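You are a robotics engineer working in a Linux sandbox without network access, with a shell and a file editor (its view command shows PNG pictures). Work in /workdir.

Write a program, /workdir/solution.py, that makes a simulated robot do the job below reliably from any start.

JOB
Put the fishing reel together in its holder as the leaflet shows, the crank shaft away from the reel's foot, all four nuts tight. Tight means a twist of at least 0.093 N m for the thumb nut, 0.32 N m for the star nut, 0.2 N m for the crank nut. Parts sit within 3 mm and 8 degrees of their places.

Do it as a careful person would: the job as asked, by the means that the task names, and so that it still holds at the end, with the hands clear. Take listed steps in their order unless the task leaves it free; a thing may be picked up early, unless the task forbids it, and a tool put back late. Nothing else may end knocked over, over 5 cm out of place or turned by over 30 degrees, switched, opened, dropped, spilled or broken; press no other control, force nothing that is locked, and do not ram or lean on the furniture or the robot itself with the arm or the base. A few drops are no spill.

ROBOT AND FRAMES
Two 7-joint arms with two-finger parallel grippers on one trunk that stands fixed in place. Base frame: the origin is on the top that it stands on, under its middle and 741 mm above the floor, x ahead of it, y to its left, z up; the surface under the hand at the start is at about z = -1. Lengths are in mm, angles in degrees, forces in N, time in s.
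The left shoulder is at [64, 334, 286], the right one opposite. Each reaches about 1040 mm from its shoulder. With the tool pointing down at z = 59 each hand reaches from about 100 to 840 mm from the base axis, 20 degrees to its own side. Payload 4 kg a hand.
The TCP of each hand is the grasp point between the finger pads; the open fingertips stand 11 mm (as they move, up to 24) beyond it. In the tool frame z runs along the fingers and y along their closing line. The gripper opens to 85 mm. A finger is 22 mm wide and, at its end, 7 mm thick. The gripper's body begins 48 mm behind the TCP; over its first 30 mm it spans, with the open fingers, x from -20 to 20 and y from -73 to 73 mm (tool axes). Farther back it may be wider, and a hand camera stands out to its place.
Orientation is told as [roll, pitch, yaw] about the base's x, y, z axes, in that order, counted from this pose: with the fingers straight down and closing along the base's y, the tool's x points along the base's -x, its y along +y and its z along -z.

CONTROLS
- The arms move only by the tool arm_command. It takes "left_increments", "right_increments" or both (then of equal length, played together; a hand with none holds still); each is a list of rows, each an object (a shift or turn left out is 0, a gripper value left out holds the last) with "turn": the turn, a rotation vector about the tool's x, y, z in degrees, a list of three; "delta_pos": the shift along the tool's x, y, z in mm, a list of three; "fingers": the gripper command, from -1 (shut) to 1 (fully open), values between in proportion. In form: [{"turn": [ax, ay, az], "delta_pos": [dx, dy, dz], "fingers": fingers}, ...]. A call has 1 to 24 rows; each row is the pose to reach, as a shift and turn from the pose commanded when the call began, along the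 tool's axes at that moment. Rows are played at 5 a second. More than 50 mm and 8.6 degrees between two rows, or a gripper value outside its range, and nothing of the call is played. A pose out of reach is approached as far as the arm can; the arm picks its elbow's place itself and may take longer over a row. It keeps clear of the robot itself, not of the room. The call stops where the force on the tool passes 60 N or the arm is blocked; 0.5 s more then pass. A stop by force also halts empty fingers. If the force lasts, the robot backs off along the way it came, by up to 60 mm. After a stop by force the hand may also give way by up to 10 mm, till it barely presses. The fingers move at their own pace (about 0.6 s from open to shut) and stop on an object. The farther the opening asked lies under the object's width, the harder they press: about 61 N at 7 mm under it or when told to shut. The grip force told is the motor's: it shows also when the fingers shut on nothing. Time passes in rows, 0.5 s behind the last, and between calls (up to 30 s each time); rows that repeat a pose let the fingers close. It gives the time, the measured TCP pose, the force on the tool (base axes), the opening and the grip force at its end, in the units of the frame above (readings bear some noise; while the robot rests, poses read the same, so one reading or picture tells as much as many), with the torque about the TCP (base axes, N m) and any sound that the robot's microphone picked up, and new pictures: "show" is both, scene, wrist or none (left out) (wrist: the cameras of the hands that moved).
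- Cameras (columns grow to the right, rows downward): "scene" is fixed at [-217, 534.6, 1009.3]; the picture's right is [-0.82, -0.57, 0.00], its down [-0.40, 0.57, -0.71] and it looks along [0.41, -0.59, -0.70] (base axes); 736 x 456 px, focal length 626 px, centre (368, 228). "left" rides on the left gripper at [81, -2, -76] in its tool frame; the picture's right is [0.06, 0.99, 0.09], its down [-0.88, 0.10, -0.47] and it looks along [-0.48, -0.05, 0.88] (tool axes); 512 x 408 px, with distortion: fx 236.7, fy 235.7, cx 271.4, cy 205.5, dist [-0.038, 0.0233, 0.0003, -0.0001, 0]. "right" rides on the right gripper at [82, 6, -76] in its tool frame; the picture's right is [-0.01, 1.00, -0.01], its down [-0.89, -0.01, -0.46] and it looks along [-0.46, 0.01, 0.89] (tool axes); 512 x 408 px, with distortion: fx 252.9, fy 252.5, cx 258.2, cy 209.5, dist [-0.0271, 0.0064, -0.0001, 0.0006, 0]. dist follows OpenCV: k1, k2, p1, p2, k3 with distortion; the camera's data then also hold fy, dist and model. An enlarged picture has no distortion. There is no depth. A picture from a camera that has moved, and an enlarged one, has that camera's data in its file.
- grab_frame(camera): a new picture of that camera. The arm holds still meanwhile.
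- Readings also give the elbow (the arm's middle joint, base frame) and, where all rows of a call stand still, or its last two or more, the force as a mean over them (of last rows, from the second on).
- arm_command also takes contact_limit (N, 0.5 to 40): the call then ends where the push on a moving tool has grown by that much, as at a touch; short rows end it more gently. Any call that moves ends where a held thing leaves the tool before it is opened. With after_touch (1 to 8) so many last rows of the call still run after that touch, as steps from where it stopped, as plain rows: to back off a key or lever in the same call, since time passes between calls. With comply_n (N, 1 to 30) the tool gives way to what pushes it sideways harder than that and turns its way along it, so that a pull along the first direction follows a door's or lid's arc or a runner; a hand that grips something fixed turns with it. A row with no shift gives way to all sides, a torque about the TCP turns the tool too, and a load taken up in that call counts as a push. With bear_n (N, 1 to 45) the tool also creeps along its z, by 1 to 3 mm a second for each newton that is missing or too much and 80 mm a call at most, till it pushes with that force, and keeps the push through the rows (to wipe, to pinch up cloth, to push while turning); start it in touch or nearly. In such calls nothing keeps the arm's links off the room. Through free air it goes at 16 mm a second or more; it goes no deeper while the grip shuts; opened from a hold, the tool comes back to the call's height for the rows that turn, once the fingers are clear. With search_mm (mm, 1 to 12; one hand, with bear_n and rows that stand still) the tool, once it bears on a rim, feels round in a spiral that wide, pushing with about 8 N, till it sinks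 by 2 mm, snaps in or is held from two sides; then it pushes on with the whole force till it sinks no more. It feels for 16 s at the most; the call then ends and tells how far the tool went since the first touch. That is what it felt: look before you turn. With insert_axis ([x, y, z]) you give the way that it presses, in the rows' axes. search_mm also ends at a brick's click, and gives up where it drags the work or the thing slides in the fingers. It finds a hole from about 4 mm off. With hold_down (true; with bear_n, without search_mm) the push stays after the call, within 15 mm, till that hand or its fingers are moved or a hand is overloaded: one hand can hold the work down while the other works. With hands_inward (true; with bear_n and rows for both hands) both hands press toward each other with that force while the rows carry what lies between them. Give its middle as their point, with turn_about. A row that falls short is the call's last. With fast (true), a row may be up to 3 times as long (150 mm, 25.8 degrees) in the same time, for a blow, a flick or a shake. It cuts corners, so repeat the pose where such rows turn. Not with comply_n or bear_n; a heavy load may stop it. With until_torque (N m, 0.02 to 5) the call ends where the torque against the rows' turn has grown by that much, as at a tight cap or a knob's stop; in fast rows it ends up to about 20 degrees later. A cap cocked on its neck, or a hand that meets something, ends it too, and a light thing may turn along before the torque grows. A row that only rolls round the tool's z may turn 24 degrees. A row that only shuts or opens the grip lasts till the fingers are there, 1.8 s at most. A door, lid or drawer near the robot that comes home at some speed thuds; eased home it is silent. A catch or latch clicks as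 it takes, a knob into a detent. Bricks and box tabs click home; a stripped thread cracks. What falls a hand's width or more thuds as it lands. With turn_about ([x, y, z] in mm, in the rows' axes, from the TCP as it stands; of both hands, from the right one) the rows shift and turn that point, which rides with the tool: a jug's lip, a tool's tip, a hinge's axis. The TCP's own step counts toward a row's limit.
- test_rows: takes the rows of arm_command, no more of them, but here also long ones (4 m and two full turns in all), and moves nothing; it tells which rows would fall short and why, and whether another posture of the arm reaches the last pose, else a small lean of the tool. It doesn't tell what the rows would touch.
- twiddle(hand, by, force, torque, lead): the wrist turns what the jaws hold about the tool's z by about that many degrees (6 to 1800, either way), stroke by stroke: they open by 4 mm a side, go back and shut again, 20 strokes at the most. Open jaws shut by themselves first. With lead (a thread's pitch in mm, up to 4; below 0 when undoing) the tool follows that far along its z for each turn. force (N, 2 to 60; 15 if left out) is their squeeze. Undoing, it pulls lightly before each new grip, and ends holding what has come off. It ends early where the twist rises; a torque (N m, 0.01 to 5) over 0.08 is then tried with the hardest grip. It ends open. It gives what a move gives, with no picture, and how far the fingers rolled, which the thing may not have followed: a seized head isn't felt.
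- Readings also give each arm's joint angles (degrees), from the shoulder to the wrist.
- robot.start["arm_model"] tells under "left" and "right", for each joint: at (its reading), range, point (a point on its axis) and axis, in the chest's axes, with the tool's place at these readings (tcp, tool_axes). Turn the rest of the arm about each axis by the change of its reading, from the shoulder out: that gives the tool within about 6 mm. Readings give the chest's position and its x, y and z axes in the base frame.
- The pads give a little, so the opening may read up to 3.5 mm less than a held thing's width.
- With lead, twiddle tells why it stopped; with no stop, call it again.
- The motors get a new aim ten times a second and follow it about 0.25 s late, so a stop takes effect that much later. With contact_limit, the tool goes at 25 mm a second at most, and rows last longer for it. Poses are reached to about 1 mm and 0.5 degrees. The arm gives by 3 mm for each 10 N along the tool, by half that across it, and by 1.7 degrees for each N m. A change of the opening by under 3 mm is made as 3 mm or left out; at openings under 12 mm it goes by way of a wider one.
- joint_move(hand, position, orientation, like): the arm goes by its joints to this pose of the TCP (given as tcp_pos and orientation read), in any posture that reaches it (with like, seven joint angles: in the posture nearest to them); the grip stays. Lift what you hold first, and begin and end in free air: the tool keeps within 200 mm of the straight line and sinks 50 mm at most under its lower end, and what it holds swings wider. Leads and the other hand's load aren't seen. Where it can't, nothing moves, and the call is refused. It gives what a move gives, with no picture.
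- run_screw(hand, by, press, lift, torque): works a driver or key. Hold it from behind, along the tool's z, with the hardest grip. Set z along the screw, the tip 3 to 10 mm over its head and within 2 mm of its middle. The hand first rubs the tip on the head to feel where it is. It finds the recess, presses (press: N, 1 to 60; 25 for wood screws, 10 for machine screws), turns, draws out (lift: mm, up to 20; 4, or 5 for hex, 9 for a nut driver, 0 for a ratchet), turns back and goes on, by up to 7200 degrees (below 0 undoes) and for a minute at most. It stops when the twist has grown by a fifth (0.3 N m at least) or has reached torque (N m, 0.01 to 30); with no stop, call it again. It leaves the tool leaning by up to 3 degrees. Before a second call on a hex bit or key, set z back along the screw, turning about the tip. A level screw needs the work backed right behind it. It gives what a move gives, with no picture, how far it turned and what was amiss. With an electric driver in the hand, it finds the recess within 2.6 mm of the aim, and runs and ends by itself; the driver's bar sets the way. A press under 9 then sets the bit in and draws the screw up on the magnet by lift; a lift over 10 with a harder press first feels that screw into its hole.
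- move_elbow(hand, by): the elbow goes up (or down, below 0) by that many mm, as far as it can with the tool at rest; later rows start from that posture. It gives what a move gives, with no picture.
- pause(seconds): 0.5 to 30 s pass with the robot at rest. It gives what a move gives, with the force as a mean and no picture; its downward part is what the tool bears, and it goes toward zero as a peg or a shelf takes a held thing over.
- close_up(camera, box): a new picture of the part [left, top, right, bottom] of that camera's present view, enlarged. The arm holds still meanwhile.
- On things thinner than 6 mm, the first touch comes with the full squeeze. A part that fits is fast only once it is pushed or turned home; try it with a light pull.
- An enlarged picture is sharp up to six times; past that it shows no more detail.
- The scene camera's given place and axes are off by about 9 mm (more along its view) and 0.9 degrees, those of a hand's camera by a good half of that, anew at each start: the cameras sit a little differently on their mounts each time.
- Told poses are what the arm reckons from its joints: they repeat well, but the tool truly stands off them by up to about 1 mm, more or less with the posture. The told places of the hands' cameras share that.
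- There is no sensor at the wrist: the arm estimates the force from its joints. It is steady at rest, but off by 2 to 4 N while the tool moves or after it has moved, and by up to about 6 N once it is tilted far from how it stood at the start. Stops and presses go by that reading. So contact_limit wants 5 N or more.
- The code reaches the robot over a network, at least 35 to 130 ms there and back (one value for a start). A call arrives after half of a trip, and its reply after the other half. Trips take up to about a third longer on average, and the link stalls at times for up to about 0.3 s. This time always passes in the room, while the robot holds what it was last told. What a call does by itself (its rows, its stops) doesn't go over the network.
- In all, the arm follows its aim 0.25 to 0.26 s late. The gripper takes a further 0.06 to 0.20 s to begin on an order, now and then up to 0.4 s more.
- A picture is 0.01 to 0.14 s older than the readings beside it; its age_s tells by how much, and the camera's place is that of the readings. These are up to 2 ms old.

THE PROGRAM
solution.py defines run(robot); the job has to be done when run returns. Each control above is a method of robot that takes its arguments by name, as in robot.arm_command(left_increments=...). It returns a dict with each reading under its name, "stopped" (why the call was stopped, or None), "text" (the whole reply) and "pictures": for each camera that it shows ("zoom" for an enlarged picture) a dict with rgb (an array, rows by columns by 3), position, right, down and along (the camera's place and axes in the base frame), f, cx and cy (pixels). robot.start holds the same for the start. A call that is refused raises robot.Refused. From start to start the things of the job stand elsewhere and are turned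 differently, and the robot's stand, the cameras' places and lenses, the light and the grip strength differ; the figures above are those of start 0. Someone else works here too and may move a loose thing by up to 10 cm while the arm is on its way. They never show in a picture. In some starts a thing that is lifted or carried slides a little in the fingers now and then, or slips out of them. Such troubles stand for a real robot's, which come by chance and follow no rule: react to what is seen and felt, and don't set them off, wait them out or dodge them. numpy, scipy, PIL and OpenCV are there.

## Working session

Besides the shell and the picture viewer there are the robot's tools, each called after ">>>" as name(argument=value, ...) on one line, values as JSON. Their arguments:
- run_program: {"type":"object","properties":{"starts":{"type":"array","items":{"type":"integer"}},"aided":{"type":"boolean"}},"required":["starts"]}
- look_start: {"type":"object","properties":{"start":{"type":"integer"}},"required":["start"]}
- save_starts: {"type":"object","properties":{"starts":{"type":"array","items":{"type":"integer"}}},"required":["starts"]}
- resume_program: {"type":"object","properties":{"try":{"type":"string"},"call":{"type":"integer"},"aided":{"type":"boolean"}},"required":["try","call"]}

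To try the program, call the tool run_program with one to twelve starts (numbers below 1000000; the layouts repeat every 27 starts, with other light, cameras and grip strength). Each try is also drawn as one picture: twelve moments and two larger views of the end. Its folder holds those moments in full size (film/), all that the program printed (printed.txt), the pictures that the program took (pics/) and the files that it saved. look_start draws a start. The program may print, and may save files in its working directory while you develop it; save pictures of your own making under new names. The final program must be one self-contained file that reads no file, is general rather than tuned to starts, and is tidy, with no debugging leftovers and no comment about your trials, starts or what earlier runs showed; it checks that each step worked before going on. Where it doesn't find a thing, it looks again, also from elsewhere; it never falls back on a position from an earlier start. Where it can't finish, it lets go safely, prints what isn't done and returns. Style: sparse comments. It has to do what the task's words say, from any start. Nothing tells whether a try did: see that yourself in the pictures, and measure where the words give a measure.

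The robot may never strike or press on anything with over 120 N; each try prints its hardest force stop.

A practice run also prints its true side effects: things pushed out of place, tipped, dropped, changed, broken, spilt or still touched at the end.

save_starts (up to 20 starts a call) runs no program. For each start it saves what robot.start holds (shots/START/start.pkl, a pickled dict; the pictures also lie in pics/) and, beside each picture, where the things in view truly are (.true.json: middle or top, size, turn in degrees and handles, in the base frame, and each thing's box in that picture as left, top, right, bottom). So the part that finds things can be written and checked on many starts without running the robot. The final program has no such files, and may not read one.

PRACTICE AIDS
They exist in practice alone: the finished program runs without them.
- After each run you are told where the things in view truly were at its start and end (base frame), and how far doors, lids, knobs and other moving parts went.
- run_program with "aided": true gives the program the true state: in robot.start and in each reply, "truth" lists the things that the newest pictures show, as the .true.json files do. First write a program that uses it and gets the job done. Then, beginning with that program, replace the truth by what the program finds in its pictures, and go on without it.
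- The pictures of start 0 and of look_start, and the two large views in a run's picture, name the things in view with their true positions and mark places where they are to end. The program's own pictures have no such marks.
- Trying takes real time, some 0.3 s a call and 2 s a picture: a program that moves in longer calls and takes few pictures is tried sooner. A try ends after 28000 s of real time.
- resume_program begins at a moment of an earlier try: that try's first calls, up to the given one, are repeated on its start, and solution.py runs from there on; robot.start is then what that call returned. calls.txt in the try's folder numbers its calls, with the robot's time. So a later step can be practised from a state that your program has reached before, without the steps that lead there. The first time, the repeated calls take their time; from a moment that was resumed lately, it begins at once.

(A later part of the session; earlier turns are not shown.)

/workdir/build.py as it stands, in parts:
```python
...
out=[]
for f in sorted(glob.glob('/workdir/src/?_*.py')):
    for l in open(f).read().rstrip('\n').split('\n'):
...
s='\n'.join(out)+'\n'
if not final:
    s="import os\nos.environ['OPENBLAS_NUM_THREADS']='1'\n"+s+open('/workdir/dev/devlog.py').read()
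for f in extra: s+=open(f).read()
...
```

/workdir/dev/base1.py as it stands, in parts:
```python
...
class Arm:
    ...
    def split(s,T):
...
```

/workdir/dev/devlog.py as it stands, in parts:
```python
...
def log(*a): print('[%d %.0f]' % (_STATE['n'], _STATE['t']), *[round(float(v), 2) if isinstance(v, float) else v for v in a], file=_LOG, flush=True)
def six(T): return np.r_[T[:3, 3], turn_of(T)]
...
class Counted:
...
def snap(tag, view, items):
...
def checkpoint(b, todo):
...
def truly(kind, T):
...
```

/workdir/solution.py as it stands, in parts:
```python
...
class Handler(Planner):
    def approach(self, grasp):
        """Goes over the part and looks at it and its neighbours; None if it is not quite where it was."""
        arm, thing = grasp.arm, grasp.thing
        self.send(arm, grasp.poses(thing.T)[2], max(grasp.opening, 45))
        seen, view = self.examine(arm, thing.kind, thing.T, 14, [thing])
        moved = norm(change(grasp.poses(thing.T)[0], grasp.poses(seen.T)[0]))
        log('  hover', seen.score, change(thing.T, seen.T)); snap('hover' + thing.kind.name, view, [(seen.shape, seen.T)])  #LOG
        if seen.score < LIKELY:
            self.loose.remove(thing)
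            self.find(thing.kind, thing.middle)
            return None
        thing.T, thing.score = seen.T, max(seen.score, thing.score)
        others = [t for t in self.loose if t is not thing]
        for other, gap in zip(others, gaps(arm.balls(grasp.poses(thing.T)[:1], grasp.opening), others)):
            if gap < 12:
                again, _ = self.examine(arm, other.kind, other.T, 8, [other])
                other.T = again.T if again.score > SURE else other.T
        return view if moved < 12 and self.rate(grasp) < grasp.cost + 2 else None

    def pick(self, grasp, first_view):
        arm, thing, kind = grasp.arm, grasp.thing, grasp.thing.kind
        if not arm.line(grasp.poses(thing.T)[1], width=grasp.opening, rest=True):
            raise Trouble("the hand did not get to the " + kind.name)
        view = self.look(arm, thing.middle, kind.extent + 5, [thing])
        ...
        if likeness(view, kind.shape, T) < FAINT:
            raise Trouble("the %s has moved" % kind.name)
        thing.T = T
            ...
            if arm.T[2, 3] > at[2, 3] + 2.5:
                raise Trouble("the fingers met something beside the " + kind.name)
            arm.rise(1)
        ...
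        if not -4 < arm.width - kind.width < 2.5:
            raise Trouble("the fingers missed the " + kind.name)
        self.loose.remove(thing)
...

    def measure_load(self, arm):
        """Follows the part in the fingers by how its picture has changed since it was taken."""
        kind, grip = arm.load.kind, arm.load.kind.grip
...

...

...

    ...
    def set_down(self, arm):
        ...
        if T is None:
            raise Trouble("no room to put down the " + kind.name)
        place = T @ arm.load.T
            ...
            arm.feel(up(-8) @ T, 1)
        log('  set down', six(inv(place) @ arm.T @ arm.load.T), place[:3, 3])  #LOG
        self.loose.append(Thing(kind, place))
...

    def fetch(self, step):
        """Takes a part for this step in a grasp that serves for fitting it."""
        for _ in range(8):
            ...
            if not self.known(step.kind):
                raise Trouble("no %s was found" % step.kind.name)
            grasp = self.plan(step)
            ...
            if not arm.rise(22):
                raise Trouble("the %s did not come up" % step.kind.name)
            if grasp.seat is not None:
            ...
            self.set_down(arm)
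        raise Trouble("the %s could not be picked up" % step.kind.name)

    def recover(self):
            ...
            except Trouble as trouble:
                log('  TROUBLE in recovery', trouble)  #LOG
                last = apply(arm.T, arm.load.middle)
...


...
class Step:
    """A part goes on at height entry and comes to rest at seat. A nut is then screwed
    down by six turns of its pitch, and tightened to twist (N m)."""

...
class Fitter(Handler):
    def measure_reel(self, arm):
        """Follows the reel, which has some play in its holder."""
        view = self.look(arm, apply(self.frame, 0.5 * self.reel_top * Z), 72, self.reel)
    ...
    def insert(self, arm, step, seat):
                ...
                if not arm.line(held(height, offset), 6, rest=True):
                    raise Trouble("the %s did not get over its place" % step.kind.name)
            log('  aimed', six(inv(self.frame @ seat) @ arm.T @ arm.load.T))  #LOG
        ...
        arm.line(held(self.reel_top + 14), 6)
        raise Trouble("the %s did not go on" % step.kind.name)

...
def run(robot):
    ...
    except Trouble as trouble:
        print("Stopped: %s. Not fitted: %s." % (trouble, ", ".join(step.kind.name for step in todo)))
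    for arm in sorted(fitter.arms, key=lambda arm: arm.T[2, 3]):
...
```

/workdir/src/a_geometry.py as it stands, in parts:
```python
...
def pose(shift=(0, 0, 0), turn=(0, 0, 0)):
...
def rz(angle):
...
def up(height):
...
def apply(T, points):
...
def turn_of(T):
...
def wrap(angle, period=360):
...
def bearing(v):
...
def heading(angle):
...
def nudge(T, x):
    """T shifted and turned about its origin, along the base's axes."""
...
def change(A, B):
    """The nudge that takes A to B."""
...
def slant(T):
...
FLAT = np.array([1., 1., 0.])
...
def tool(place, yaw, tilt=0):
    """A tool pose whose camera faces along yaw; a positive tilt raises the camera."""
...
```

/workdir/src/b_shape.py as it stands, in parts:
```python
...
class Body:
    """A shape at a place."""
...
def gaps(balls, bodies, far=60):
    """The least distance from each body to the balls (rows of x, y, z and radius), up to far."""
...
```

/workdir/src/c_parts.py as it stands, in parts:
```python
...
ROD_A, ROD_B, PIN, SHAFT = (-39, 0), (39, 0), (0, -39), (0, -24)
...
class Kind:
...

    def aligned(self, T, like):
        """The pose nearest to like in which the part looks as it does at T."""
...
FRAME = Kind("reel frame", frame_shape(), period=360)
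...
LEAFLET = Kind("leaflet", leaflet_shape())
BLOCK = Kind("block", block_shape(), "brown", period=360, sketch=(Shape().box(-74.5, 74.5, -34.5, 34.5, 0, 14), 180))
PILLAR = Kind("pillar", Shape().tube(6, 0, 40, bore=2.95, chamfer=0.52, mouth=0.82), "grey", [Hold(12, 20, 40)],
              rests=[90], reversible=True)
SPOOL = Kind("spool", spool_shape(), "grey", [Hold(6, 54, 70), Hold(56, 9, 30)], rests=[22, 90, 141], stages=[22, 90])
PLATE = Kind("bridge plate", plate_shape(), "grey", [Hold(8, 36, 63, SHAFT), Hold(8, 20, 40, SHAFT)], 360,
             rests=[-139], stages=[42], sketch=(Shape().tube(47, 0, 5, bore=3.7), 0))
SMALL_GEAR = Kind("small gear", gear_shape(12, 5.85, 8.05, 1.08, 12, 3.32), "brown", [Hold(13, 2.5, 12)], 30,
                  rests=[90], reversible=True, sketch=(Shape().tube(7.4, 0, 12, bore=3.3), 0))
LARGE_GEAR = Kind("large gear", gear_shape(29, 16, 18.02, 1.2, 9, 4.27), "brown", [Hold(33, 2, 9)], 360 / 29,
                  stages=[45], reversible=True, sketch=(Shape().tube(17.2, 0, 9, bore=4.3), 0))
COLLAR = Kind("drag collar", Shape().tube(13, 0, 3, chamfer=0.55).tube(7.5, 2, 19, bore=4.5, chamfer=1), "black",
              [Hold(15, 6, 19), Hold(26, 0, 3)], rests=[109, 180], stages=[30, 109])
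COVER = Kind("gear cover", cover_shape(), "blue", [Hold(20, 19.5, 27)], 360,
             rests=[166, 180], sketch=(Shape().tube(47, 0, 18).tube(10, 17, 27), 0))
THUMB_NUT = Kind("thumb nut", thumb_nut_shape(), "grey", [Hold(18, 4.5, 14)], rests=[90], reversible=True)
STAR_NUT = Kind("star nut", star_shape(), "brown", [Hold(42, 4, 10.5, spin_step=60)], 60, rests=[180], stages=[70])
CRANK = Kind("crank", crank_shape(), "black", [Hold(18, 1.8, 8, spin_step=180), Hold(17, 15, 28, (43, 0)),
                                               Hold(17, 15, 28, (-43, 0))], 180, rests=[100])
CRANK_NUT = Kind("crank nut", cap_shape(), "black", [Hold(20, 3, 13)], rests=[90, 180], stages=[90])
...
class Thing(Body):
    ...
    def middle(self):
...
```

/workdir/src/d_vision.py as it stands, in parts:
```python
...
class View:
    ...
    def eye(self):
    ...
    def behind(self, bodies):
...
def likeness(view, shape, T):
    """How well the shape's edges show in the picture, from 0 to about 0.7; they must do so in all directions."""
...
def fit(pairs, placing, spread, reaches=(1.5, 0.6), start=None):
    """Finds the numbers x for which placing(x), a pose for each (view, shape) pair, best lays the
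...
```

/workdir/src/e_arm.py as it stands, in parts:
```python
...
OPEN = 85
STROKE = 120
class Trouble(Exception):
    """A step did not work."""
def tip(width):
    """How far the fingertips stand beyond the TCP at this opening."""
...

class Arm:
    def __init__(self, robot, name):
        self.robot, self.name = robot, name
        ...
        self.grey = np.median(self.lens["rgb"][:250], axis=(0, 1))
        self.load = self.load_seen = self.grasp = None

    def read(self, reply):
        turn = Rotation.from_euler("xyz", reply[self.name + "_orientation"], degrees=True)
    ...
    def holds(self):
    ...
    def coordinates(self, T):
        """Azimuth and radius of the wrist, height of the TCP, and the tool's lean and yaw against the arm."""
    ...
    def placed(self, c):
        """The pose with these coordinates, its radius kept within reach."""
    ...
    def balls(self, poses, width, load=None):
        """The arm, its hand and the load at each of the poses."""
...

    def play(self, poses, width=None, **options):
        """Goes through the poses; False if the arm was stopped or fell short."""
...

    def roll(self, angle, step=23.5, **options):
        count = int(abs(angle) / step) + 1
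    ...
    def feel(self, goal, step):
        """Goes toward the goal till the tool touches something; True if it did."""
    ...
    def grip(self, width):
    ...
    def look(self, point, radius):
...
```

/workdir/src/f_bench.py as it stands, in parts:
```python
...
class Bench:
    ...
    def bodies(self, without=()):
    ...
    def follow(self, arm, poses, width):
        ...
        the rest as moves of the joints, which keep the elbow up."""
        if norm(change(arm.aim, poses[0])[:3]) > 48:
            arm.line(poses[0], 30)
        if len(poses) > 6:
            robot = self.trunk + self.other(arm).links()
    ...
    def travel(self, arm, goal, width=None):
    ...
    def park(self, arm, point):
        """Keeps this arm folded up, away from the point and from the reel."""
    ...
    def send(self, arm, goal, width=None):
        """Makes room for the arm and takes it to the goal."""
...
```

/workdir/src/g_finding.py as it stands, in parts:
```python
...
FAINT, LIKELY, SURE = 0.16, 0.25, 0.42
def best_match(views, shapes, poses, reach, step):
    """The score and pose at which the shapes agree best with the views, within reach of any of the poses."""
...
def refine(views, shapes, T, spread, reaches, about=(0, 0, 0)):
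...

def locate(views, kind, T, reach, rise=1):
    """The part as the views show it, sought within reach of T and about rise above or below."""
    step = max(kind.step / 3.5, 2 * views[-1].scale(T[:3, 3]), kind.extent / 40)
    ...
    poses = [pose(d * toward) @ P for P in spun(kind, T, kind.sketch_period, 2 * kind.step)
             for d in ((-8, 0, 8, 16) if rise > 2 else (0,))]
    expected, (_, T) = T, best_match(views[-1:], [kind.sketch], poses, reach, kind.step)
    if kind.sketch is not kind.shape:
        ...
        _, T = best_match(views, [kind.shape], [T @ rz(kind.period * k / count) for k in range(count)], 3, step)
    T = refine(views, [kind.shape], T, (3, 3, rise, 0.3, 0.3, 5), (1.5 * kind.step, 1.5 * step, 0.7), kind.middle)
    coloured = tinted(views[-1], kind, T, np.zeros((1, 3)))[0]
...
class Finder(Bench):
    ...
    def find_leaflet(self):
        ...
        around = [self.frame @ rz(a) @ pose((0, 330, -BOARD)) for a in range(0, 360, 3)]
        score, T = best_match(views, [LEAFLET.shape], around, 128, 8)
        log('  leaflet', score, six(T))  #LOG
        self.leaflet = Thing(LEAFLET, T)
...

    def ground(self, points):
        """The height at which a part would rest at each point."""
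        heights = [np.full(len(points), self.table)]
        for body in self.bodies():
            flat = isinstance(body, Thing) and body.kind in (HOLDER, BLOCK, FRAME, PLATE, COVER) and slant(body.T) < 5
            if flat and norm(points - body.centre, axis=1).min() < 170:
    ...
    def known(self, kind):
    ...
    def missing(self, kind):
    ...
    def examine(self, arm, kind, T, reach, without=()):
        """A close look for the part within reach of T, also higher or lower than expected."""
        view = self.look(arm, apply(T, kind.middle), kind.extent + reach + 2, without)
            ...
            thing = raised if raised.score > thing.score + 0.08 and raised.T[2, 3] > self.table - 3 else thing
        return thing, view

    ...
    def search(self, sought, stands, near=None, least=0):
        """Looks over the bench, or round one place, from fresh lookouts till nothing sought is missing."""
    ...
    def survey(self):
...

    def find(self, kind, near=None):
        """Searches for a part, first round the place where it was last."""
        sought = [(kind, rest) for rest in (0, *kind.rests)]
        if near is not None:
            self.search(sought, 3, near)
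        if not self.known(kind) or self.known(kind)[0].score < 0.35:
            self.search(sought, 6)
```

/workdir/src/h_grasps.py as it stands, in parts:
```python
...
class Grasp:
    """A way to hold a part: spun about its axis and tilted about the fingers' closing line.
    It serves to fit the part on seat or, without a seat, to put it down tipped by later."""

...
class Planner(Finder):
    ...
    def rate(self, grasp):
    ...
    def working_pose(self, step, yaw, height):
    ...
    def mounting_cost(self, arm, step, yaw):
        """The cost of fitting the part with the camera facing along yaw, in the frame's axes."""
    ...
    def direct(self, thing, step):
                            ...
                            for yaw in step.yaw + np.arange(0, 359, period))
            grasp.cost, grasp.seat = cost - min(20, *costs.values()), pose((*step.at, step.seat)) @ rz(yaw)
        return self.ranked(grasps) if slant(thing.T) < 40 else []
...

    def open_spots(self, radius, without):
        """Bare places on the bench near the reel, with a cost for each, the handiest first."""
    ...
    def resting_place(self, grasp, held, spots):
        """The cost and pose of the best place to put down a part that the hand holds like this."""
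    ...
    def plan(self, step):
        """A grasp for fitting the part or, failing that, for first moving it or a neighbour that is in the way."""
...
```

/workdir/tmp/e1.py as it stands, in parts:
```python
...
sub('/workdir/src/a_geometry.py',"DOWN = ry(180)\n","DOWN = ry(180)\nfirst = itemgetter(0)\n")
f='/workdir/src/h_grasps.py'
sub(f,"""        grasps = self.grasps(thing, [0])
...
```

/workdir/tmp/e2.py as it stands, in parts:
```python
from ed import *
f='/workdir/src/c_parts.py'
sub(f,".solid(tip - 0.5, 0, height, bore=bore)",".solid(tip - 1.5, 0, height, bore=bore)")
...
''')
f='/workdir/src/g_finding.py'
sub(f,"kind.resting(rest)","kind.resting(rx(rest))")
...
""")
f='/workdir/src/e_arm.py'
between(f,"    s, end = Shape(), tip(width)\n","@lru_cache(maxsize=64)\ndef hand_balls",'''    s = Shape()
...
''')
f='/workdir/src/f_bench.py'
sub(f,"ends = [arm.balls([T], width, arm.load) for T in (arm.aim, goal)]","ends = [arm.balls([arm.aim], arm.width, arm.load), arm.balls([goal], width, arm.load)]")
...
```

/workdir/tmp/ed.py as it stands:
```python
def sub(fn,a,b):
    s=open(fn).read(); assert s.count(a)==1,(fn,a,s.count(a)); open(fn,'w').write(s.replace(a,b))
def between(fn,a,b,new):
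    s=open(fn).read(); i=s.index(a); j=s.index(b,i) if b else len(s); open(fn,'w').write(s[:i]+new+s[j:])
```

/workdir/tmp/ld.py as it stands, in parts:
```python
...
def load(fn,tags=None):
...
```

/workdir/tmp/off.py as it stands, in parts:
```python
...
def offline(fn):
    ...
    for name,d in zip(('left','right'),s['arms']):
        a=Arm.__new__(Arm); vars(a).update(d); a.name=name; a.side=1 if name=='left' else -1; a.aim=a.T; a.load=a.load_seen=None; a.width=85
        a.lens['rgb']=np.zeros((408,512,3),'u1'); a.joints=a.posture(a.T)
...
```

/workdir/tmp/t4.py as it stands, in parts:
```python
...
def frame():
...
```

```bash
cd /workdir && cat > src/i_handling.py <<'EOF'
from h_grasps import *  #DEV


# ---------------------------------------------------------------- taking and putting down

class Handler(Planner):
    def approach(self, grasp):
        """Goes over the part and looks at it and its neighbours; None if it is not quite where it was."""
        arm, thing = grasp.arm, grasp.thing
        self.send(arm, grasp.poses(thing.T)[2], max(grasp.opening, 45))
        seen, view = self.examine(arm, thing.kind, thing.T, 14, [thing])
        moved = norm(change(grasp.poses(thing.T)[0], grasp.poses(seen.T)[0]))
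        log('  hover', seen.score, change(thing.T, seen.T)); snap('hover' + thing.kind.name, view, [(seen.shape, seen.T)])  #LOG
        if seen.score < LIKELY:
            self.loose.remove(thing)
            self.find(thing.kind, thing.middle)
            return None
        thing.T, thing.score = seen.T, max(seen.score, thing.score)
        others = [t for t in self.loose if t is not thing]
        for other, gap in zip(others, gaps(arm.balls(grasp.poses(thing.T)[:1], grasp.opening), others)):
            if gap < 12:
                again, _ = self.examine(arm, other.kind, other.T, 8, [other])
                other.T = again.T if again.score > SURE else other.T
        return view if moved < 12 and self.rate(grasp) < grasp.cost + 2 else None

    def pinpoint(self, thing, views):
        """The part's pose from close views and from what it rests on."""
        kind = thing.kind
        lean = 0.3 if min(abs(slant(thing.T) - abs(rest)) for rest in (0, *kind.rests)) < 2 else 4
        T = refine(views, [kind.shape], thing.T, (2, 2, 1.5, lean, lean, 4), (3, 1.5, 0.7), kind.middle)
        skin = apply(T, kind.shape.skin)
        gap = (skin[:, 2] - self.ground(skin, [thing])).min()
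        log('  gap', gap)  #LOG
        T = up(-0.7 * gap * (abs(gap) < 3)) @ T
        return refine(views, [kind.shape], T, (2, 2, 0.02, lean, lean, 4), (1.5, 0.7, 0.5), kind.middle)

    def pick(self, grasp, first_view):
        arm, thing, kind = grasp.arm, grasp.thing, grasp.thing.kind
        if not arm.line(grasp.poses(thing.T)[1], width=grasp.opening, rest=True):
            raise Trouble("the hand did not get to the " + kind.name)
        view = self.look(arm, thing.middle, kind.extent + 5, [thing])
        T = self.pinpoint(thing, [first_view, view])
        log('  over', likeness(view, kind.shape, T), change(thing.T, T), 'z', T[2, 3] - self.table, truly(kind, T)); snap('over' + kind.name, view, [(kind.shape, T)])  #LOG
        if likeness(view, kind.shape, T) < FAINT:
            raise Trouble("the %s has moved" % kind.name)
        thing.T = T
        at, over, _ = grasp.poses(T)
        arm.line(over @ up(3), 4, rest=True)
        if arm.feel(at, 3):
            if (inv(at) @ arm.T)[2, 3] < -2.5:
                raise Trouble("the fingers met something beside the " + kind.name)
            arm.rise(1)
        arm.grip(0)
        arm.grip(0)
        if not -4 < arm.width - grasp.hold.width < 3.5:
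            raise Trouble("the fingers missed the " + kind.name)
        self.loose.remove(thing)
        arm.load, arm.load_seen, arm.grasp = Thing(kind, inv(arm.T) @ T), None, grasp
        self.measure_load(arm)

    def measure_load(self, arm):
        """Follows the part in the fingers by how its picture has changed since it was taken."""
        kind, pinched = arm.load.kind, arm.grasp.hold.middle
        if not arm.holds():
            raise Trouble("the %s slipped out" % kind.name)
        view = self.look(arm, apply(arm.T, arm.load.middle), kind.extent + 7)

        def moved(H, x):
            return nudge(H @ pinched, np.array(x)) @ inv(pinched)

        def fitted(H, spread, reaches):
            H = moved(H, fit([(view, kind.shape)], lambda x: [view.tool @ moved(H, x)], spread, reaches)[0])
            return Thing(kind, H, likeness(view, kind.shape, view.tool @ H))

        free, last = (1.5, 0.4, 2, 0.7, 2, 2), arm.load_seen
        if not last:
            before = arm.load.T  #LOG
            arm.load = fitted(arm.load.T, (0.4, 1, 0.1, 1, 0.5, 3), (2, 1, 0.5))
            arm.load_seen = fitted(arm.load.T, free, (1, 0.5, 0.5))
            log('  gripped', arm.width, arm.load.score, change(before @ pinched, arm.load.T @ pinched), 'bias', change(arm.load.T @ pinched, arm.load_seen.T @ pinched), 'at', (arm.load.T @ pinched)[:3, 3]); snap('grip' + kind.name, view, [(kind.shape, view.tool @ arm.load.T)])  #LOG
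            return
        seen, usual = fitted(last.T, free, (1, 0.5)), arm.load.score
        if seen.score < 0.8 * usual:
            tries = [fitted(moved(last.T, (x, 0, z, 0, turn, 0)), (2, 0.4, 3, 1, 6, 4), (3, 2, 1, 0.5))
                     for x, z, turn in product((-3, 0, 3), (-3, 0, 3, 7), (-10, 0, 10))]
            seen = max([seen] + [t for t in tries if t.score > seen.score + 0.1], key=lambda t: t.score)
        log('  in hand', arm.width, seen.score, change(last.T @ pinched, seen.T @ pinched), truly(kind, view.tool @ arm.load.T))  #LOG
        if seen.score < 0.7 * usual or norm(change(last.T @ pinched, seen.T @ pinched)) > 1.5: log('  SLID', kind.name, seen.score, usual, change(last.T @ pinched, seen.T @ pinched)); snap('slid' + kind.name, view, [(kind.shape, view.tool @ seen.T)])  #LOG
        if seen.score > 0.6 * usual and norm(change(last.T @ pinched, seen.T @ pinched) * [2, 2, 2, 1, 1, 1]) > 1.2:
            arm.load.T, arm.load_seen = seen.T @ inv(last.T) @ arm.load.T, seen

    def withdraw(self, arm):
        """Lifts the hand, and what it holds, straight up out of the reel."""
        local = apply(inv(self.frame), arm.balls([arm.aim], arm.width, arm.load)[:, :3])
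        depth = self.reel_top + 10 - local[norm(local[:, :2], axis=1) < 62, 2].min(initial=np.inf)
        if depth > 2 and not arm.rise(depth):
            raise Trouble("the hand is caught in the reel")

    def release(self, arm, opening):
        arm.load = None
        arm.grip(opening)

    def set_down(self, arm):
        grasp, kind = arm.grasp, arm.load.kind
        _, place = self.resting_place(grasp, arm.load.T, self.open_spots(kind.extent if grasp.later else kind.radius))
        if place is None:
            raise Trouble("no room to put down the " + kind.name)
        self.send(arm, up(25) @ place @ inv(arm.load.T))
        self.measure_load(arm)
        T = place @ inv(arm.load.T)
        if not arm.feel(up(5) @ T, 4):
            arm.feel(up(-8) @ T, 1)
        log('  set down', six(inv(place) @ arm.T @ arm.load.T), place[:3, 3], grasp.later)  #LOG
        thing = Thing(kind, pose((arm.T @ arm.load.T - place)[:3, 3] * FLAT) @ place, SURE + 0.01)
        self.release(arm, grasp.hold.width + 20)
        arm.rise(45)
        if kind.stays(grasp.later):
            self.loose.append(thing)
        else:
            self.find(kind, thing.middle)

    def fetch(self, step):
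        """Takes a part for this step in a grasp that serves for fitting it."""
        for _ in range(10):
            if not self.find(step.kind):
                raise Trouble("no %s was found" % step.kind.name)
            grasp = self.plan(step)
            arm, thing = grasp.arm, grasp.thing
            log(' plan', arm.name, thing.kind.name, thing.middle, 'slant', slant(thing.T), 'spin', grasp.spin, 'tilt', grasp.tilt, 'later', grasp.later, 'open', grasp.opening, 'cost', grasp.cost, 'relay' if grasp.seat is None else '')  #LOG
            try:
                view = self.approach(grasp)
                if not view:
                    continue
                self.pick(grasp, view)
            except Trouble as trouble:
                print("Trying anew: %s." % trouble)
                log('  TROUBLE', trouble)  #LOG
                at, over, _ = grasp.poses(thing.T)
                self.failed.append((arm, at))
                thing.score *= 0.8
                if norm(change(arm.T, at)[:3]) < 45:
                    self.release(arm, grasp.opening)
                    arm.line(over, rest=True)
                continue
            if not arm.rise(22):
                raise Trouble("the %s did not come up" % thing.kind.name)
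            if grasp.seat is not None:
                return arm
            self.set_down(arm)
        raise Trouble("the %s could not be picked up" % step.kind.name)

    def recover(self, arm):
        """Puts down what the hand still holds, or looks for what it has lost."""
        if not arm.load:
            return
        kind = arm.load.kind
        try:
            arm.grip(0)
            if arm.holds():
                self.withdraw(arm)
                return self.set_down(arm)
        except Trouble as trouble:
            print("Letting go: %s." % trouble)
            log('  TROUBLE in recovery', trouble)  #LOG
            if arm.holds():
                arm.feel(up(self.table - arm.aim[2, 3]) @ arm.aim, 4)
        last = apply(arm.T, arm.load.middle)
        self.release(arm, arm.grasp.hold.width + 8)
        self.withdraw(arm)
        self.find(kind, last)
EOF
cat > src/j_assembly.py <<'EOF'
from i_handling import *  #DEV


# ---------------------------------------------------------------- putting the reel together

class Step:
    """A part goes on at height entry and comes to rest at seat. A nut is then screwed
    down by six turns of its pitch, and tightened to twist (N m)."""

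    def __init__(self, kind, at, entry, seat, yaw=0, pitch=0, twist=0):
        self.kind, self.at, self.entry, self.seat, self.yaw = kind, at, entry, seat, yaw
        self.pitch, self.twist = pitch, twist
        self.home, self.width = seat - 6 * pitch, kind.holds[0].width
        self.opening = 56 if kind is STAR_NUT else self.width + 9


STEPS = [
    Step(PILLAR, ROD_A, 96, 20), Step(PILLAR, ROD_B, 96, 20), Step(PILLAR, PIN, 34, 20),
    Step(SPOOL, (0, 0), 18, 7.8),
    Step(PLATE, (0, 0), 96, 60.4),
    Step(SMALL_GEAR, (0, 0), 78, 66, yaw=15), Step(LARGE_GEAR, SHAFT, 124, 66, yaw=90),
    Step(COLLAR, SHAFT, 124, 74.8),
    Step(COVER, (0, 0), 96, 65.7),
    Step(THUMB_NUT, ROD_A, 96, 88, pitch=0.8, twist=0.3), Step(THUMB_NUT, ROD_B, 96, 88, pitch=0.8, twist=0.3),
    Step(STAR_NUT, SHAFT, 124, 101.5, pitch=1.25, twist=0.8),
    Step(CRANK, SHAFT, 124, 106),
    Step(CRANK_NUT, SHAFT, 124, 121.5, pitch=1.25, twist=0.5),
]
OFFSETS = [0 * Z, 0 * Z, *1.1 * heading(np.array([0, 180, 90, 270])), *2 * heading(np.arange(0, 360, 60))]


def room(arm):
    """How far the wrist can still turn clockwise."""
    return arm.coordinates(arm.aim)[6] + STROKE


class Fitter(Handler):
    def measure_reel(self, arm):
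        """Follows the reel, which has some play in its holder."""
        view = self.look(arm, apply(self.frame, 0.5 * self.reel_top * Z), 72, self.reel)
        view.screens += [Body(arm.load.shape, view.tool @ arm.load.T)] if arm.load else []
        parts = [part for part in self.reel if part.kind in (FRAME, PLATE, COVER)]
        pairs = [(view.behind([Body(p.shape, self.frame @ p.T) for p in self.reel if p is not part]), part.shape)
                 for part in parts]
        results = []
        for yaw in (0, 4, -4, 8, -8):
            results.append(fit(pairs, lambda x: [nudge(self.frame, x) @ part.T for part in parts],
                               (1, 1, 0.3, 0.05, 0.05, 2), (2.5, 1.2, 0.7), (0, 0, 0, 0, 0, yaw)))
            if results[-1][1] > 0.6:
                break
        x, quality = max(results, key=lambda result: result[1])
        log('  reel', x, quality, truly(FRAME, nudge(self.frame, x)))  #LOG
        if quality < 0.4: snap('reel', view, [(p.shape, nudge(self.frame, x) @ p.T) for p in parts])  #LOG
        if quality > 0.3:
            self.frame = nudge(self.frame, x)

    def axis(self, step):
        """Where the step's rod or shaft stands, in the frame's axes."""
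        plates = [part.T for part in self.reel if part.kind is PLATE and (step.at == SHAFT or step.kind is SMALL_GEAR)]
        return apply(plates[0] if plates else np.eye(4), (*step.at, 0)) * FLAT

    def insert(self, arm, step, seat):
        """Lowers the part onto its seat, feeling round for the way in if it meets a rim."""
        def held(height, offset=0 * Z):
            return pose(offset) @ self.frame @ up(height + arm.sag) @ seat @ inv(arm.load.T)

        self.send(arm, held(self.reel_top + 14))
        for attempt, offset in enumerate(OFFSETS):
            for height in (step.entry + 8, step.entry + 3):
                self.measure_load(arm)
                self.measure_reel(arm)
                if not arm.line(held(height, offset), 6, rest=True):
                    raise Trouble("the %s did not get over its place" % step.kind.name)
            log('  aimed', six(inv(self.frame @ seat) @ arm.T @ arm.load.T))  #LOG
            legs = [(step.entry - 5, 1), (step.seat + 4, 3)] if step.entry > step.seat + 12 else []
            for height, pace in legs + [(step.seat - 6, 1)]:
                if arm.feel(held(height, offset), pace):
                    break
            self.measure_load(arm)
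            proud = (inv(self.frame) @ arm.T @ arm.load.T)[2, 3] - step.seat - arm.sag
            log('  down', proud, 'sag', arm.sag, six(inv(self.frame @ seat) @ arm.T @ arm.load.T), arm.force)  #LOG
            if -4.5 < proud < min(3.5, 0.65 * (step.entry - step.seat) + 0.15 * attempt):
                arm.sag += 0.4 * np.clip(proud, -2, 2)
                return
            log('  RETRY', proud)  #LOG
            arm.line(held(step.entry + 8, offset), 5, rest=True)
        raise Trouble("the %s did not go on" % step.kind.name)

    def start_thread(self, arm):
        """Turns the nut about its own axis, with a light push, so that its thread takes."""
        pivot = pose(apply(arm.aim, arm.load.middle))
        angles = np.arange(8, max(room(arm), 9), 8)
        arm.play([up(-min(angle / 40, 1.5)) @ pivot @ rz(-angle) @ inv(pivot) @ arm.aim for angle in angles],
                 until_torque=0.4)
        log('   started', angles[-1], arm.twist, arm.force, (inv(self.frame) @ arm.T @ arm.load.T)[:3, 3])  #LOG
        return angles[-1] - max(room(arm), 0)

    def regrip(self, arm, step, width):
        """Opens, turns the wrist back and takes the nut again. Gives the twist that is read without a load."""
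        self.release(arm, step.opening)
        idle = arm.twist
        arm.roll(-60 * ((2 * STROKE + 10 - room(arm)) // 60))
        place = self.working_pose(step, 0, step.home + arm.sag)[:3, 3]
        place += self.frame[:3, :3] @ (self.axis(step) - (*step.at, 0))
        arm.line(tool(place, bearing(-arm.aim[:, 0])), 4, rest=True)
        idle = (idle + arm.twist) / 2
        arm.grip(width)
        return idle

    def run_down(self, arm, step, turned):
        while turned < 1980:
            self.regrip(arm, step, step.width - 3)
            before = room(arm)
            arrived = arm.roll(min(before, 2000 - turned), until_torque=0.3)
            turned += max(before - room(arm), 20)
            log('   stroke', turned, arrived, arm.twist, arm.width, arm.force, arm.joints[2])  #LOG
            if not arrived and arm.twist > 0.25:
                return

    def tighten(self, arm, step):
        """Turns the nut on in small steps with the hardest grip; True once it is tight."""
        idle, felt = [self.regrip(arm, step, 0)], []
        while len(felt) < 100 and arm.width > step.width - 3.5:
            lack = step.twist - np.mean(felt[-3:] or 0)
            pads_slip = len(felt) > 25 and np.mean(felt[-12:]) > 0.55 * step.twist
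            if lack < 0 and len(felt) >= 3 or pads_slip:
                return True
            if room(arm) < 5:
                idle.append(self.regrip(arm, step, 0))
            turn = np.clip(20 * min(lack, step.twist - np.mean(felt[-1:] or 0)) / step.twist, 2, 14)
            arm.play(2 * [arm.aim @ rz(turn)])
            felt.append(arm.twist - np.mean(idle))
            log('   turn', turn, felt[-1], np.mean(idle), arm.force, arm.width)  #LOG
        return False

    def return_to(self, step, nut):
        """Brings a hand down round a nut that sits on its thread, and gives that arm."""
        yaws = bearing(nut.T[:, 0]) + np.array(step.kind.holds[0].spins)
        _, arm, yaw = min(((self.mounting_cost(arm, step, yaw), arm, yaw) for arm in self.arms for yaw in yaws), key=first)
        self.send(arm, self.working_pose(step, yaw, self.reel_top + 25), step.opening)
        self.measure_reel(arm)
        arm.line(self.working_pose(step, yaw, self.reel_top + 18), rest=True)
        if arm.feel(self.working_pose(step, yaw, step.seat), 3):
            arm.rise(30)
            raise Trouble("the fingers did not get round the " + step.kind.name)
        return arm

    def inspect(self, arm, step, seat):
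        """Lets go of the part and gives it as it is seen in its place, in the frame's axes, or else None."""
        kind = step.kind
        self.release(arm, step.opening)
        arm.rise(max(self.reel_top, step.seat + kind.height) + 16 + tip(arm.width) - (inv(self.frame) @ arm.aim)[2, 3])
        arm.grip(60)
        for turn in (0, 70, 70):
            if turn:
                c = arm.coordinates(arm.aim)
                self.travel(arm, arm.placed([*c[:6], wrap(c[6] + turn, 240)]))
            self.measure_reel(arm)
            view = self.look(arm, apply(self.frame @ up(step.home) @ seat, kind.middle), kind.extent + 9)
            for T in (up(height) @ seat for height in np.arange(step.home, step.seat + 2, 2.5)):
                seen = locate([view], kind, self.frame @ T, 1.5)
                part = Thing(kind, inv(self.frame) @ seen.T, likeness(view, kind.shape, seen.T))
                twisted = kind.period >= 180 and abs(wrap(bearing(part.T[:, 0]), kind.period)) > 6
                log('  seen', part.score, change(T, part.T), truly(kind, seen.T)); snap('seen' + kind.name, view, [(kind.shape, seen.T)])  #LOG
                if part.score > LIKELY and norm(change(T, part.T)[:3]) < 2.5 and not twisted:
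                    return part
        log('  UNSEEN')  #LOG
        return None

    def mount(self, step):
        arm, kind = self.fetch(step), step.kind
        seat = pose(self.axis(step)) @ arm.grasp.seat
        try:
            self.insert(arm, step, seat)
        except Trouble:
            arm.grip(0)
            if arm.holds() or norm((arm.T @ arm.load.T - self.frame @ seat)[:2, 3]) > 8:
                raise
        felt = arm.holds()
        if felt and step.twist:
            self.run_down(arm, step, self.start_thread(arm))
            felt = self.tighten(arm, step)
        part = self.inspect(arm, step, seat)
        for _ in range(2):
            if part and step.twist and not felt:
                arm = self.return_to(step, part)
                self.run_down(arm, step, 0)
                felt = self.tighten(arm, step)
                part = self.inspect(arm, step, seat)
        if part and step.twist and not felt:
            print("The %s did not come tight." % kind.name)
        self.reel.append(part or Thing(kind, up(step.home) @ seat))
        if not part:
            self.find(kind, self.frame[:3, 3])
            if not felt or self.missing(kind) <= 0:
                self.reel.pop()
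                raise Trouble("the %s is not in its place" % kind.name)
        self.wanted.remove(kind)

    def assemble(self, todo):
        attempts = 0
        while todo:
            log('STEP', len(STEPS) - len(todo), todo[0].kind.name); checkpoint(self, todo)  #LOG
            try:
                self.mount(todo[0])
                del todo[0]
                attempts = 0
            except Trouble as trouble:
                log('  TROUBLE', trouble)  #LOG
                for arm in self.arms:
                    self.recover(arm)
                attempts += 1
                if attempts == 5:
                    raise
                print("Trying anew: %s." % trouble)

    def stand_back(self):
        for arm in sorted(self.arms, key=lambda arm: arm.T[2, 3]):
            try:
                self.withdraw(arm)
                self.park(arm, self.frame[:3, 3])
            except Trouble as trouble:
                print("Not folded up: %s." % trouble)


def run(robot):
    robot = Counted(robot)  #LOG
    todo = list(STEPS)
    fitter = Fitter(robot, [BLOCK] + [step.kind for step in STEPS])
    try:
        fitter.survey()
        fitter.assemble(todo)
    except Trouble as trouble:
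        print("Stopped: %s. Not fitted: %s." % (trouble, ", ".join(step.kind.name for step in todo)))
    if fitter.reel:
        fitter.stand_back()
    finish()  #LOG
EOF
cat > tmp/e3.py <<'EOF'
from ed import *
S='/workdir/src/'
sub(S+'e_arm.py','''        self.load = self.load_seen = self.grasp = None
''','''        self.load = self.load_seen = self.grasp = None
        self.sag = 0
''')
between(S+'e_arm.py','    def play(self','    def roll(self','''    def play(self, poses, width=None, step=48, **options):
        """Goes through the poses; False if the arm was stopped or fell short."""
        poses = [T for A, B in zip([self.aim] + poses, poses) for T in between(A, B, step)]
        for i in range(0, len(poses), 24):
            rows = []
            for T in poses[i:i + 24]:
                move = inv(self.aim) @ T
                rows.append({"delta_pos": move[:3, 3].tolist(), "turn": turn_of(move).tolist()})
                if width is not None:
                    rows[-1]["fingers"] = float(np.clip(2 * width / OPEN - 1, -1, 1))
            reply = self.read(self.robot.arm_command(**{self.name + "_increments": rows}, **options))
            if self.stopped or "out of reach" in reply["text"]:
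                self.aim = self.T
                return False
            self.aim = T
        return True

    def line(self, goal, step=12, width=None, rest=False, **options):
        arrived = self.play((1 + 2 * rest) * [goal], width, step, **options)
        if arrived and rest:
            self.aim = nudge(self.aim, 0.4 * change(self.aim, self.T))
        return arrived

''')
sub(S+'e_arm.py','''class Arm:
''','''def between(A, B, step):
    """The way from A to B, in rows that the arm takes."""
    move = change(A, B)
    rolls = norm(move[:3]) + norm(np.cross(move[3:], A[:3, 2])) < 1e-4
    count = int(max(norm(move[:3]) / step, norm(move[3:]) / (23.8 if rolls else 8.4))) + 1
    return [nudge(A, move * k / count) for k in range(1, count)] + [B]


class Arm:
''')
sub(S+'f_bench.py','''        if norm(change(arm.aim, poses[0])[:3]) > 48:
            arm.line(poses[0], 30)
''','')
sub(S+'c_parts.py','''    def aligned(self''','''    def stays(self, tipped):
        """Whether the part stays as it is when it is let go on the bench, tipped like this."""
        return abs(tipped) < 5 and self is not SPOOL or any(abs(abs(tipped) - abs(rest)) < 5 for rest in self.rests)

    def aligned(self''')
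sub(S+'g_finding.py','''    def ground(self, points):''','''    def ground(self, points, without=()):''')
sub(S+'g_finding.py','''        for body in self.bodies():
            flat''','''        for body in self.bodies(without):
            flat''')
sub(S+'g_finding.py','''        score, T = best_match(views, [LEAFLET.shape], around, 128, 8)
        log('  leaflet', score, six(T))  #LOG''','''        _, T = best_match(views, [LEAFLET.shape], around, 128, 8)
        log('  leaflet', _, six(T))  #LOG''')
between(S+'g_finding.py','    def find(self',None,'''    def find(self, kind, near=None):
        """The known parts of this kind, after a search where need be: first round the place where one was lost."""
        sought = [(kind, rest) for rest in (0, *kind.rests)]
        if near is not None:
            self.search(sought, 3, near)
        if all(thing.score < 0.35 for thing in self.known(kind)):
            self.search(sought, 6)
        return self.known(kind)
''')
sub(S+'g_finding.py','''def locate(views, kind, T, reach, rise=1):
    """The part as the views show it, sought within reach of T and about rise above or below."""''','''def locate(views, kind, T, reach, rise=1, lean=0.3):
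    """The part as the views show it, sought within reach of T, about rise above or below and tipped by about lean."""''')
sub(S+'g_finding.py','''             for d in ((-8, 0, 8, 16) if rise > 2 else (0,))]
''','''             for d in ((-8, 0, 8, 16) if rise > 4 else (0,))]
    if lean > 2:
        _, upright = best_match(views[-1:], [kind.sketch], poses, reach, kind.step)
        leaning = [nudge(upright @ pose(kind.middle), np.r_[0, 0, 0, angle * heading(way)]) @ pose(-kind.middle)
                   for angle in (12, 25, 38) for way in range(0, 360, 30)]
        poses = [pose((apply(upright, kind.shape.skin) - apply(P, kind.shape.skin))[:, 2].max() * toward) @ P for P in leaning]
''')
sub(S+'g_finding.py','(3, 3, rise, 0.3, 0.3, 5)','(3, 3, rise, lean, lean, 5)')
between(S+'g_finding.py','''        """A close look for the part''','''        return thing, view''','''        """A close look for the part within reach of T, also higher, lower or more tipped than expected."""
        view = self.look(arm, apply(T, kind.middle), kind.extent + reach + 2, without)
        thing = locate([view], kind, T, reach)
        for good, better, rise, lean in ((0.55, 0.08, 6, 0.3), (SURE, 0.13, 3, 8)):
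            if thing.score < good:
                other = locate([view], kind, T, reach, rise, lean)
                if other.score > thing.score + better and apply(other.T, kind.shape.skin)[:, 2].min() > self.table - 4:
                    thing = other
''')
sub(S+'h_grasps.py','''grasp.cost, grasp.seat = cost - min(20, *costs.values()), pose((*step.at, step.seat)) @ rz(yaw)''','''grasp.cost, grasp.seat = cost - min(20, *costs.values()), rz(yaw)''')
sub(S+'h_grasps.py','def open_spots(self, radius, without):','def open_spots(self, radius, without=()):')
sub(S+'h_grasps.py','It serves to fit the part on seat or,','It serves to fit the part, turned like seat, or,')
sub('/workdir/tmp/off.py','a.width=85','a.width=85; a.sag=0')
open('/workdir/dev/devlog.py','a').write('''
def finish():
    import resource
    log('END', time.process_time(), 'rss', resource.getrusage(resource.RUSAGE_SELF).ru_maxrss // 1024)
''')
EOF
cd tmp && python3 e3.py && cd .. && python3 build.py && cat tmp/ld.py tmp/pv.py; ls runs/020_start4/*.pkl runs/019_start3/*.pkl
```

```text
2003 lines
import sys,pickle,os
os.environ['OPENBLAS_NUM_THREADS']='1'
sys.path[:0]=['/workdir/src','/workdir/tmp']
from dv import *
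import c_parts
KINDS={k.name:k for k in vars(c_parts).values() if isinstance(k,Kind)}
TRUE={'spacer pillar':'pillar','line spool':'spool','double crank':'crank','spool block':'block'}
def rich(o):
    if isinstance(o,dict):
        t=o.get('_')
        if t=='view':
            v=View.__new__(View); v.rgb,v.f,v.centre,v.told,v.T,v.grey,v.tool=[o[k] for k in('rgb','f','centre','told','T','cast','tool')]
            v.screens=rich(o['screens']); v.fields={}; return v
        if t=='thing': return Thing(KINDS[o['name']],o['T'])
        if t=='body':
            s=Shape(); vars(s).update(o['shape']); return Body(s,o['T'])
        return {k:rich(v) for k,v in o.items()}
    if isinstance(o,list): return [rich(v) for v in o]
    return o
def load(fn,tags=None):
    out=[]
    with open(fn if fn.endswith('pkl') else fn+'/kept.pkl','rb') as f:
        while True:
            try: t,o=pickle.load(f)
            except EOFError: return out
            if tags is None or t in tags: out.append((t,rich(o)))
def true_pose(t):
    T=pose(t['centre'])@rz(t['yaw'])@up(-t['size'][2]/2)
    return T@pose([0,-5,0]) if t['name']=='reel frame' else T
def kind_of(t): return KINDS.get(TRUE.get(t['name'],t['name']))
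from off import *
import re,json,glob
from PIL import Image
def picks(d):
    """(kind, arm, middle, views, bench) for each pick in a run"""
    b=offline(sorted(glob.glob(d+'/state_*.pkl'),key=lambda f:int(f.split('_')[-1][:-4]))[0]); out=[]
    files=dict(zip([int(l.split()[0]) for l in open(d+'/calls.txt') if 'close_up' in l],sorted(glob.glob(d+'/pics/*_zoom.png'),key=lambda f:int(f.split('/')[-1].split('_')[0]))))
    def view(n,arm):
        f=files[n]; j=json.load(open(f[:-3]+'json')); j['rgb']=np.array(Image.open(f).convert('RGB'))
        v=View(j,arm.correction,arm.grey); v.tool=v.told@inv(arm.mount); v.arm=arm; return v
    for l in open(d+'/log.txt'):
        n=int(l[1:].split()[0]) if l[0]=='[' else 0; w=l.split()
        if ' STEP ' in l: kind=KINDS[' '.join(w[4:])]
        elif ' plan ' in l:
            arm=b.arms[w[3]=='right']; cur=dict(kind=kind,arm=arm,middle=np.array(re.search(r'\[([^\]]*)\] spin',l)[1].split(),float),b=b,d=d,tilt=int(re.search(r'tilt (\S+)',l)[1]),opening=int(re.search(r'open (\S+)',l)[1]),hand=[],seen=[],reel=[]); out.append(cur)
        elif len(w)>2 and w[2] in('hover','over','gripped'): cur[w[2]]=view(n,arm)
        elif len(w)>3 and w[2]=='in': cur['hand'].append(view(n,arm))
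        elif len(w)>3 and w[2] in('seen','reel'): cur[w[2]].append(view(n,arm))
    return [c for c in out if 'gripped' in c]
runs/019_start3/state_169.pkl
runs/019_start3/state_200.pkl
runs/019_start3/state_228.pkl
runs/019_start3/state_260.pkl
runs/019_start3/state_291.pkl
runs/019_start3/state_315.pkl
runs/019_start3/state_343.pkl
runs/019_start3/state_498.pkl
runs/019_start3/state_648.pkl
runs/019_start3/state_796.pkl
runs/020_start4/state_219.pkl
runs/020_start4/state_249.pkl
runs/020_start4/state_277.pkl
```

```bash
cd /workdir/tmp && cat > e4.py <<'EOF'
from ed import *
S='/workdir/src/'
between(S+'j_assembly.py','        pivot = pose(apply(arm.aim','    def regrip','''        pivot, before = pose(apply(arm.aim, arm.load.middle)), room(arm)
        arm.play([up(-min(angle / 40, 1.5)) @ pivot @ rz(-angle) @ inv(pivot) @ arm.aim
                  for angle in np.arange(8, before, 8)], until_torque=0.4)
        log('   started', before - room(arm), arm.twist, arm.force, (inv(self.frame) @ arm.T @ arm.load.T)[:3, 3])  #LOG
        return before - room(arm)

''')
between(S+'j_assembly.py','    def mount(self','    def assemble','''    def secure(self, arm, step, seat):
        """Screws the part down if it is a nut. Gives the part as it is then seen, and whether it was felt to sit."""
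        part, felt = None, arm.holds()
        try:
            if felt and step.twist:
                self.run_down(arm, step, self.start_thread(arm))
                felt = self.tighten(arm, step)
            part = self.inspect(arm, step, seat)
            for _ in range(2):
                if part and step.twist and not felt:
                    arm = self.return_to(step, part)
                    self.run_down(arm, step, 0)
                    felt = self.tighten(arm, step)
                    part = self.inspect(arm, step, seat)
        except Trouble as trouble:
            print("While checking the %s: %s." % (step.kind.name, trouble))
            log('  TROUBLE in secure', trouble)  #LOG
        return part, felt

    def mount(self, step):
        arm, kind = self.fetch(step), step.kind
        seat = pose(self.axis(step)) @ arm.grasp.seat
        try:
            self.insert(arm, step, seat)
        except Trouble:
            arm.grip(0)
            if arm.holds() or norm((arm.T @ arm.load.T - self.frame @ seat)[:2, 3]) > 8:
                raise
            log('  TROUBLE: slipped over its place')  #LOG
        part, felt = self.secure(arm, step, seat)
        self.reel.append(part or Thing(kind, up(step.home) @ seat))
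        if not part:
            self.find(kind, self.frame[:3, 3])
            if not felt or self.missing(kind) <= 0:
                self.reel.pop()
                raise Trouble("the %s is not in its place" % kind.name)
        elif step.twist and not felt:
            print("The %s did not come tight." % kind.name)
        self.wanted.remove(kind)

''')
EOF
python3 e4.py; cat > t40.py <<'EOF'
from off import *
np.set_printoptions(precision=1,suppress=True,linewidth=200)
for fn in sys.argv[1:]:
    b=offline(fn); print(fn,[ (t.kind.name,t.middle.round().tolist(),round(slant(t.T))) for t in b.loose if t.kind is b.todo[0].kind])
    t0=time.time()
    try:
        g=b.plan(b.todo[0]); print(g.arm.name,g.thing.kind.name,g.thing.middle,'spin',g.spin,'tilt',g.tilt,'later',g.later,'open',g.opening,'cost',g.cost,g.seat is None,time.time()-t0)
    except Trouble as e: print(e,time.time()-t0)
EOF
python3 t40.py ../runs/020_start4/state_*.pkl ../runs/019_start3/state_291.pkl
```

```text
../runs/020_start4/state_219.pkl [('pillar', [186.0, -245.0, 12.0], 0), ('pillar', [319.0, -304.0, 12.0], 0), ('pillar', [420.0, -200.0, -3.0], 90)]
left pillar [ 186.2 -245.3   11.6] spin 150 tilt 0 later 0 open 26 cost 0.7742022201164005 False 0.4882314205169678
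../runs/020_start4/state_249.pkl [('pillar', [319.0, -304.0, 12.0], 0), ('pillar', [420.0, -200.0, -3.0], 90)]
left pillar [ 318.6 -304.    11.6] spin 75 tilt 0 later 0 open 26 cost 6.2263840585085415 False 0.26212167739868164
../runs/020_start4/state_277.pkl [('pillar', [420.0, -200.0, -3.0], 90)]
left pillar [ 420.3 -200.2   -3. ] spin 90.00001325909871 tilt -90.00036610824952 later 90.00036610824952 open 26 cost 34.61811751102602 True 0.8176507949829102
../runs/019_start3/state_291.pkl [('bridge plate', [117.0, -34.0, 27.0], 0)]
left bridge plate [116.9 -34.1  27.1] spin 165 tilt 0 later 0 open 22 cost 1.9312499280855975 False 0.16455745697021484
```

```bash
cd /workdir && python3 build.py && python3 - <<'EOF'
import ast,builtins,symtable
src=open('solution.py').read()
top=symtable.symtable(src,'s','exec')
defined={s.get_name() for s in top.get_symbols() if s.is_assigned() or s.is_imported()}|set(dir(builtins))
def walk(t):
    for s in t.get_symbols():
        if s.is_global() and s.is_referenced() and s.get_name() not in defined: print('undefined',t.get_name(),s.get_name())
    for c in t.get_children(): walk(c)
walk(top)
EOF
cat > tmp/lint.py <<'EOF'
import ast,builtins,symtable,re
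src=open('/workdir/solution.py').read()
top=symtable.symtable(src,'s','exec')
defined={s.get_name() for s in top.get_symbols() if s.is_assigned() or s.is_imported()}
def walk(t):
    for s in t.get_symbols():
        if s.is_global() and s.is_referenced() and s.get_name() not in defined|set(dir(builtins)): print('undefined',t.get_name(),s.get_name())
    for c in t.get_children(): walk(c)
walk(top)
tree=ast.parse(src)
stored={n.attr for n in ast.walk(tree) if isinstance(n,ast.Attribute) and isinstance(n.ctx,ast.Store)}|{n.name for n in ast.walk(tree) if isinstance(n,ast.FunctionDef)}
for n in ast.walk(tree):
    if isinstance(n,ast.Attribute) and isinstance(n.ctx,ast.Load) and n.attr not in stored:
        base=ast.unparse(n.value).split('.')[-1]
        if base in('self','arm','kind','grasp','step','thing','view','hold','part','load','shape','body'): print('attr?',n.lineno,ast.unparse(n))
for name in defined|stored:
    if len(re.findall(r'\b'+name+r'\b',src))<2: print('unused',name)
EOF
python3 tmp/lint.py; cp -r src old/src_021
```

```text
2012 lines
undefined top self
undefined top points
undefined top heights
undefined top x
undefined top y
undefined top inner
undefined top outer
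undefined top z
undefined top r
undefined top normals
undefined top offsets
undefined top level
undefined top within
undefined top self
undefined top points
undefined top heights
undefined top x
undefined top y
undefined top inner
undefined top outer
undefined top z
undefined top r
undefined top normals
undefined top offsets
undefined top level
undefined top within
unused __getattr__
```

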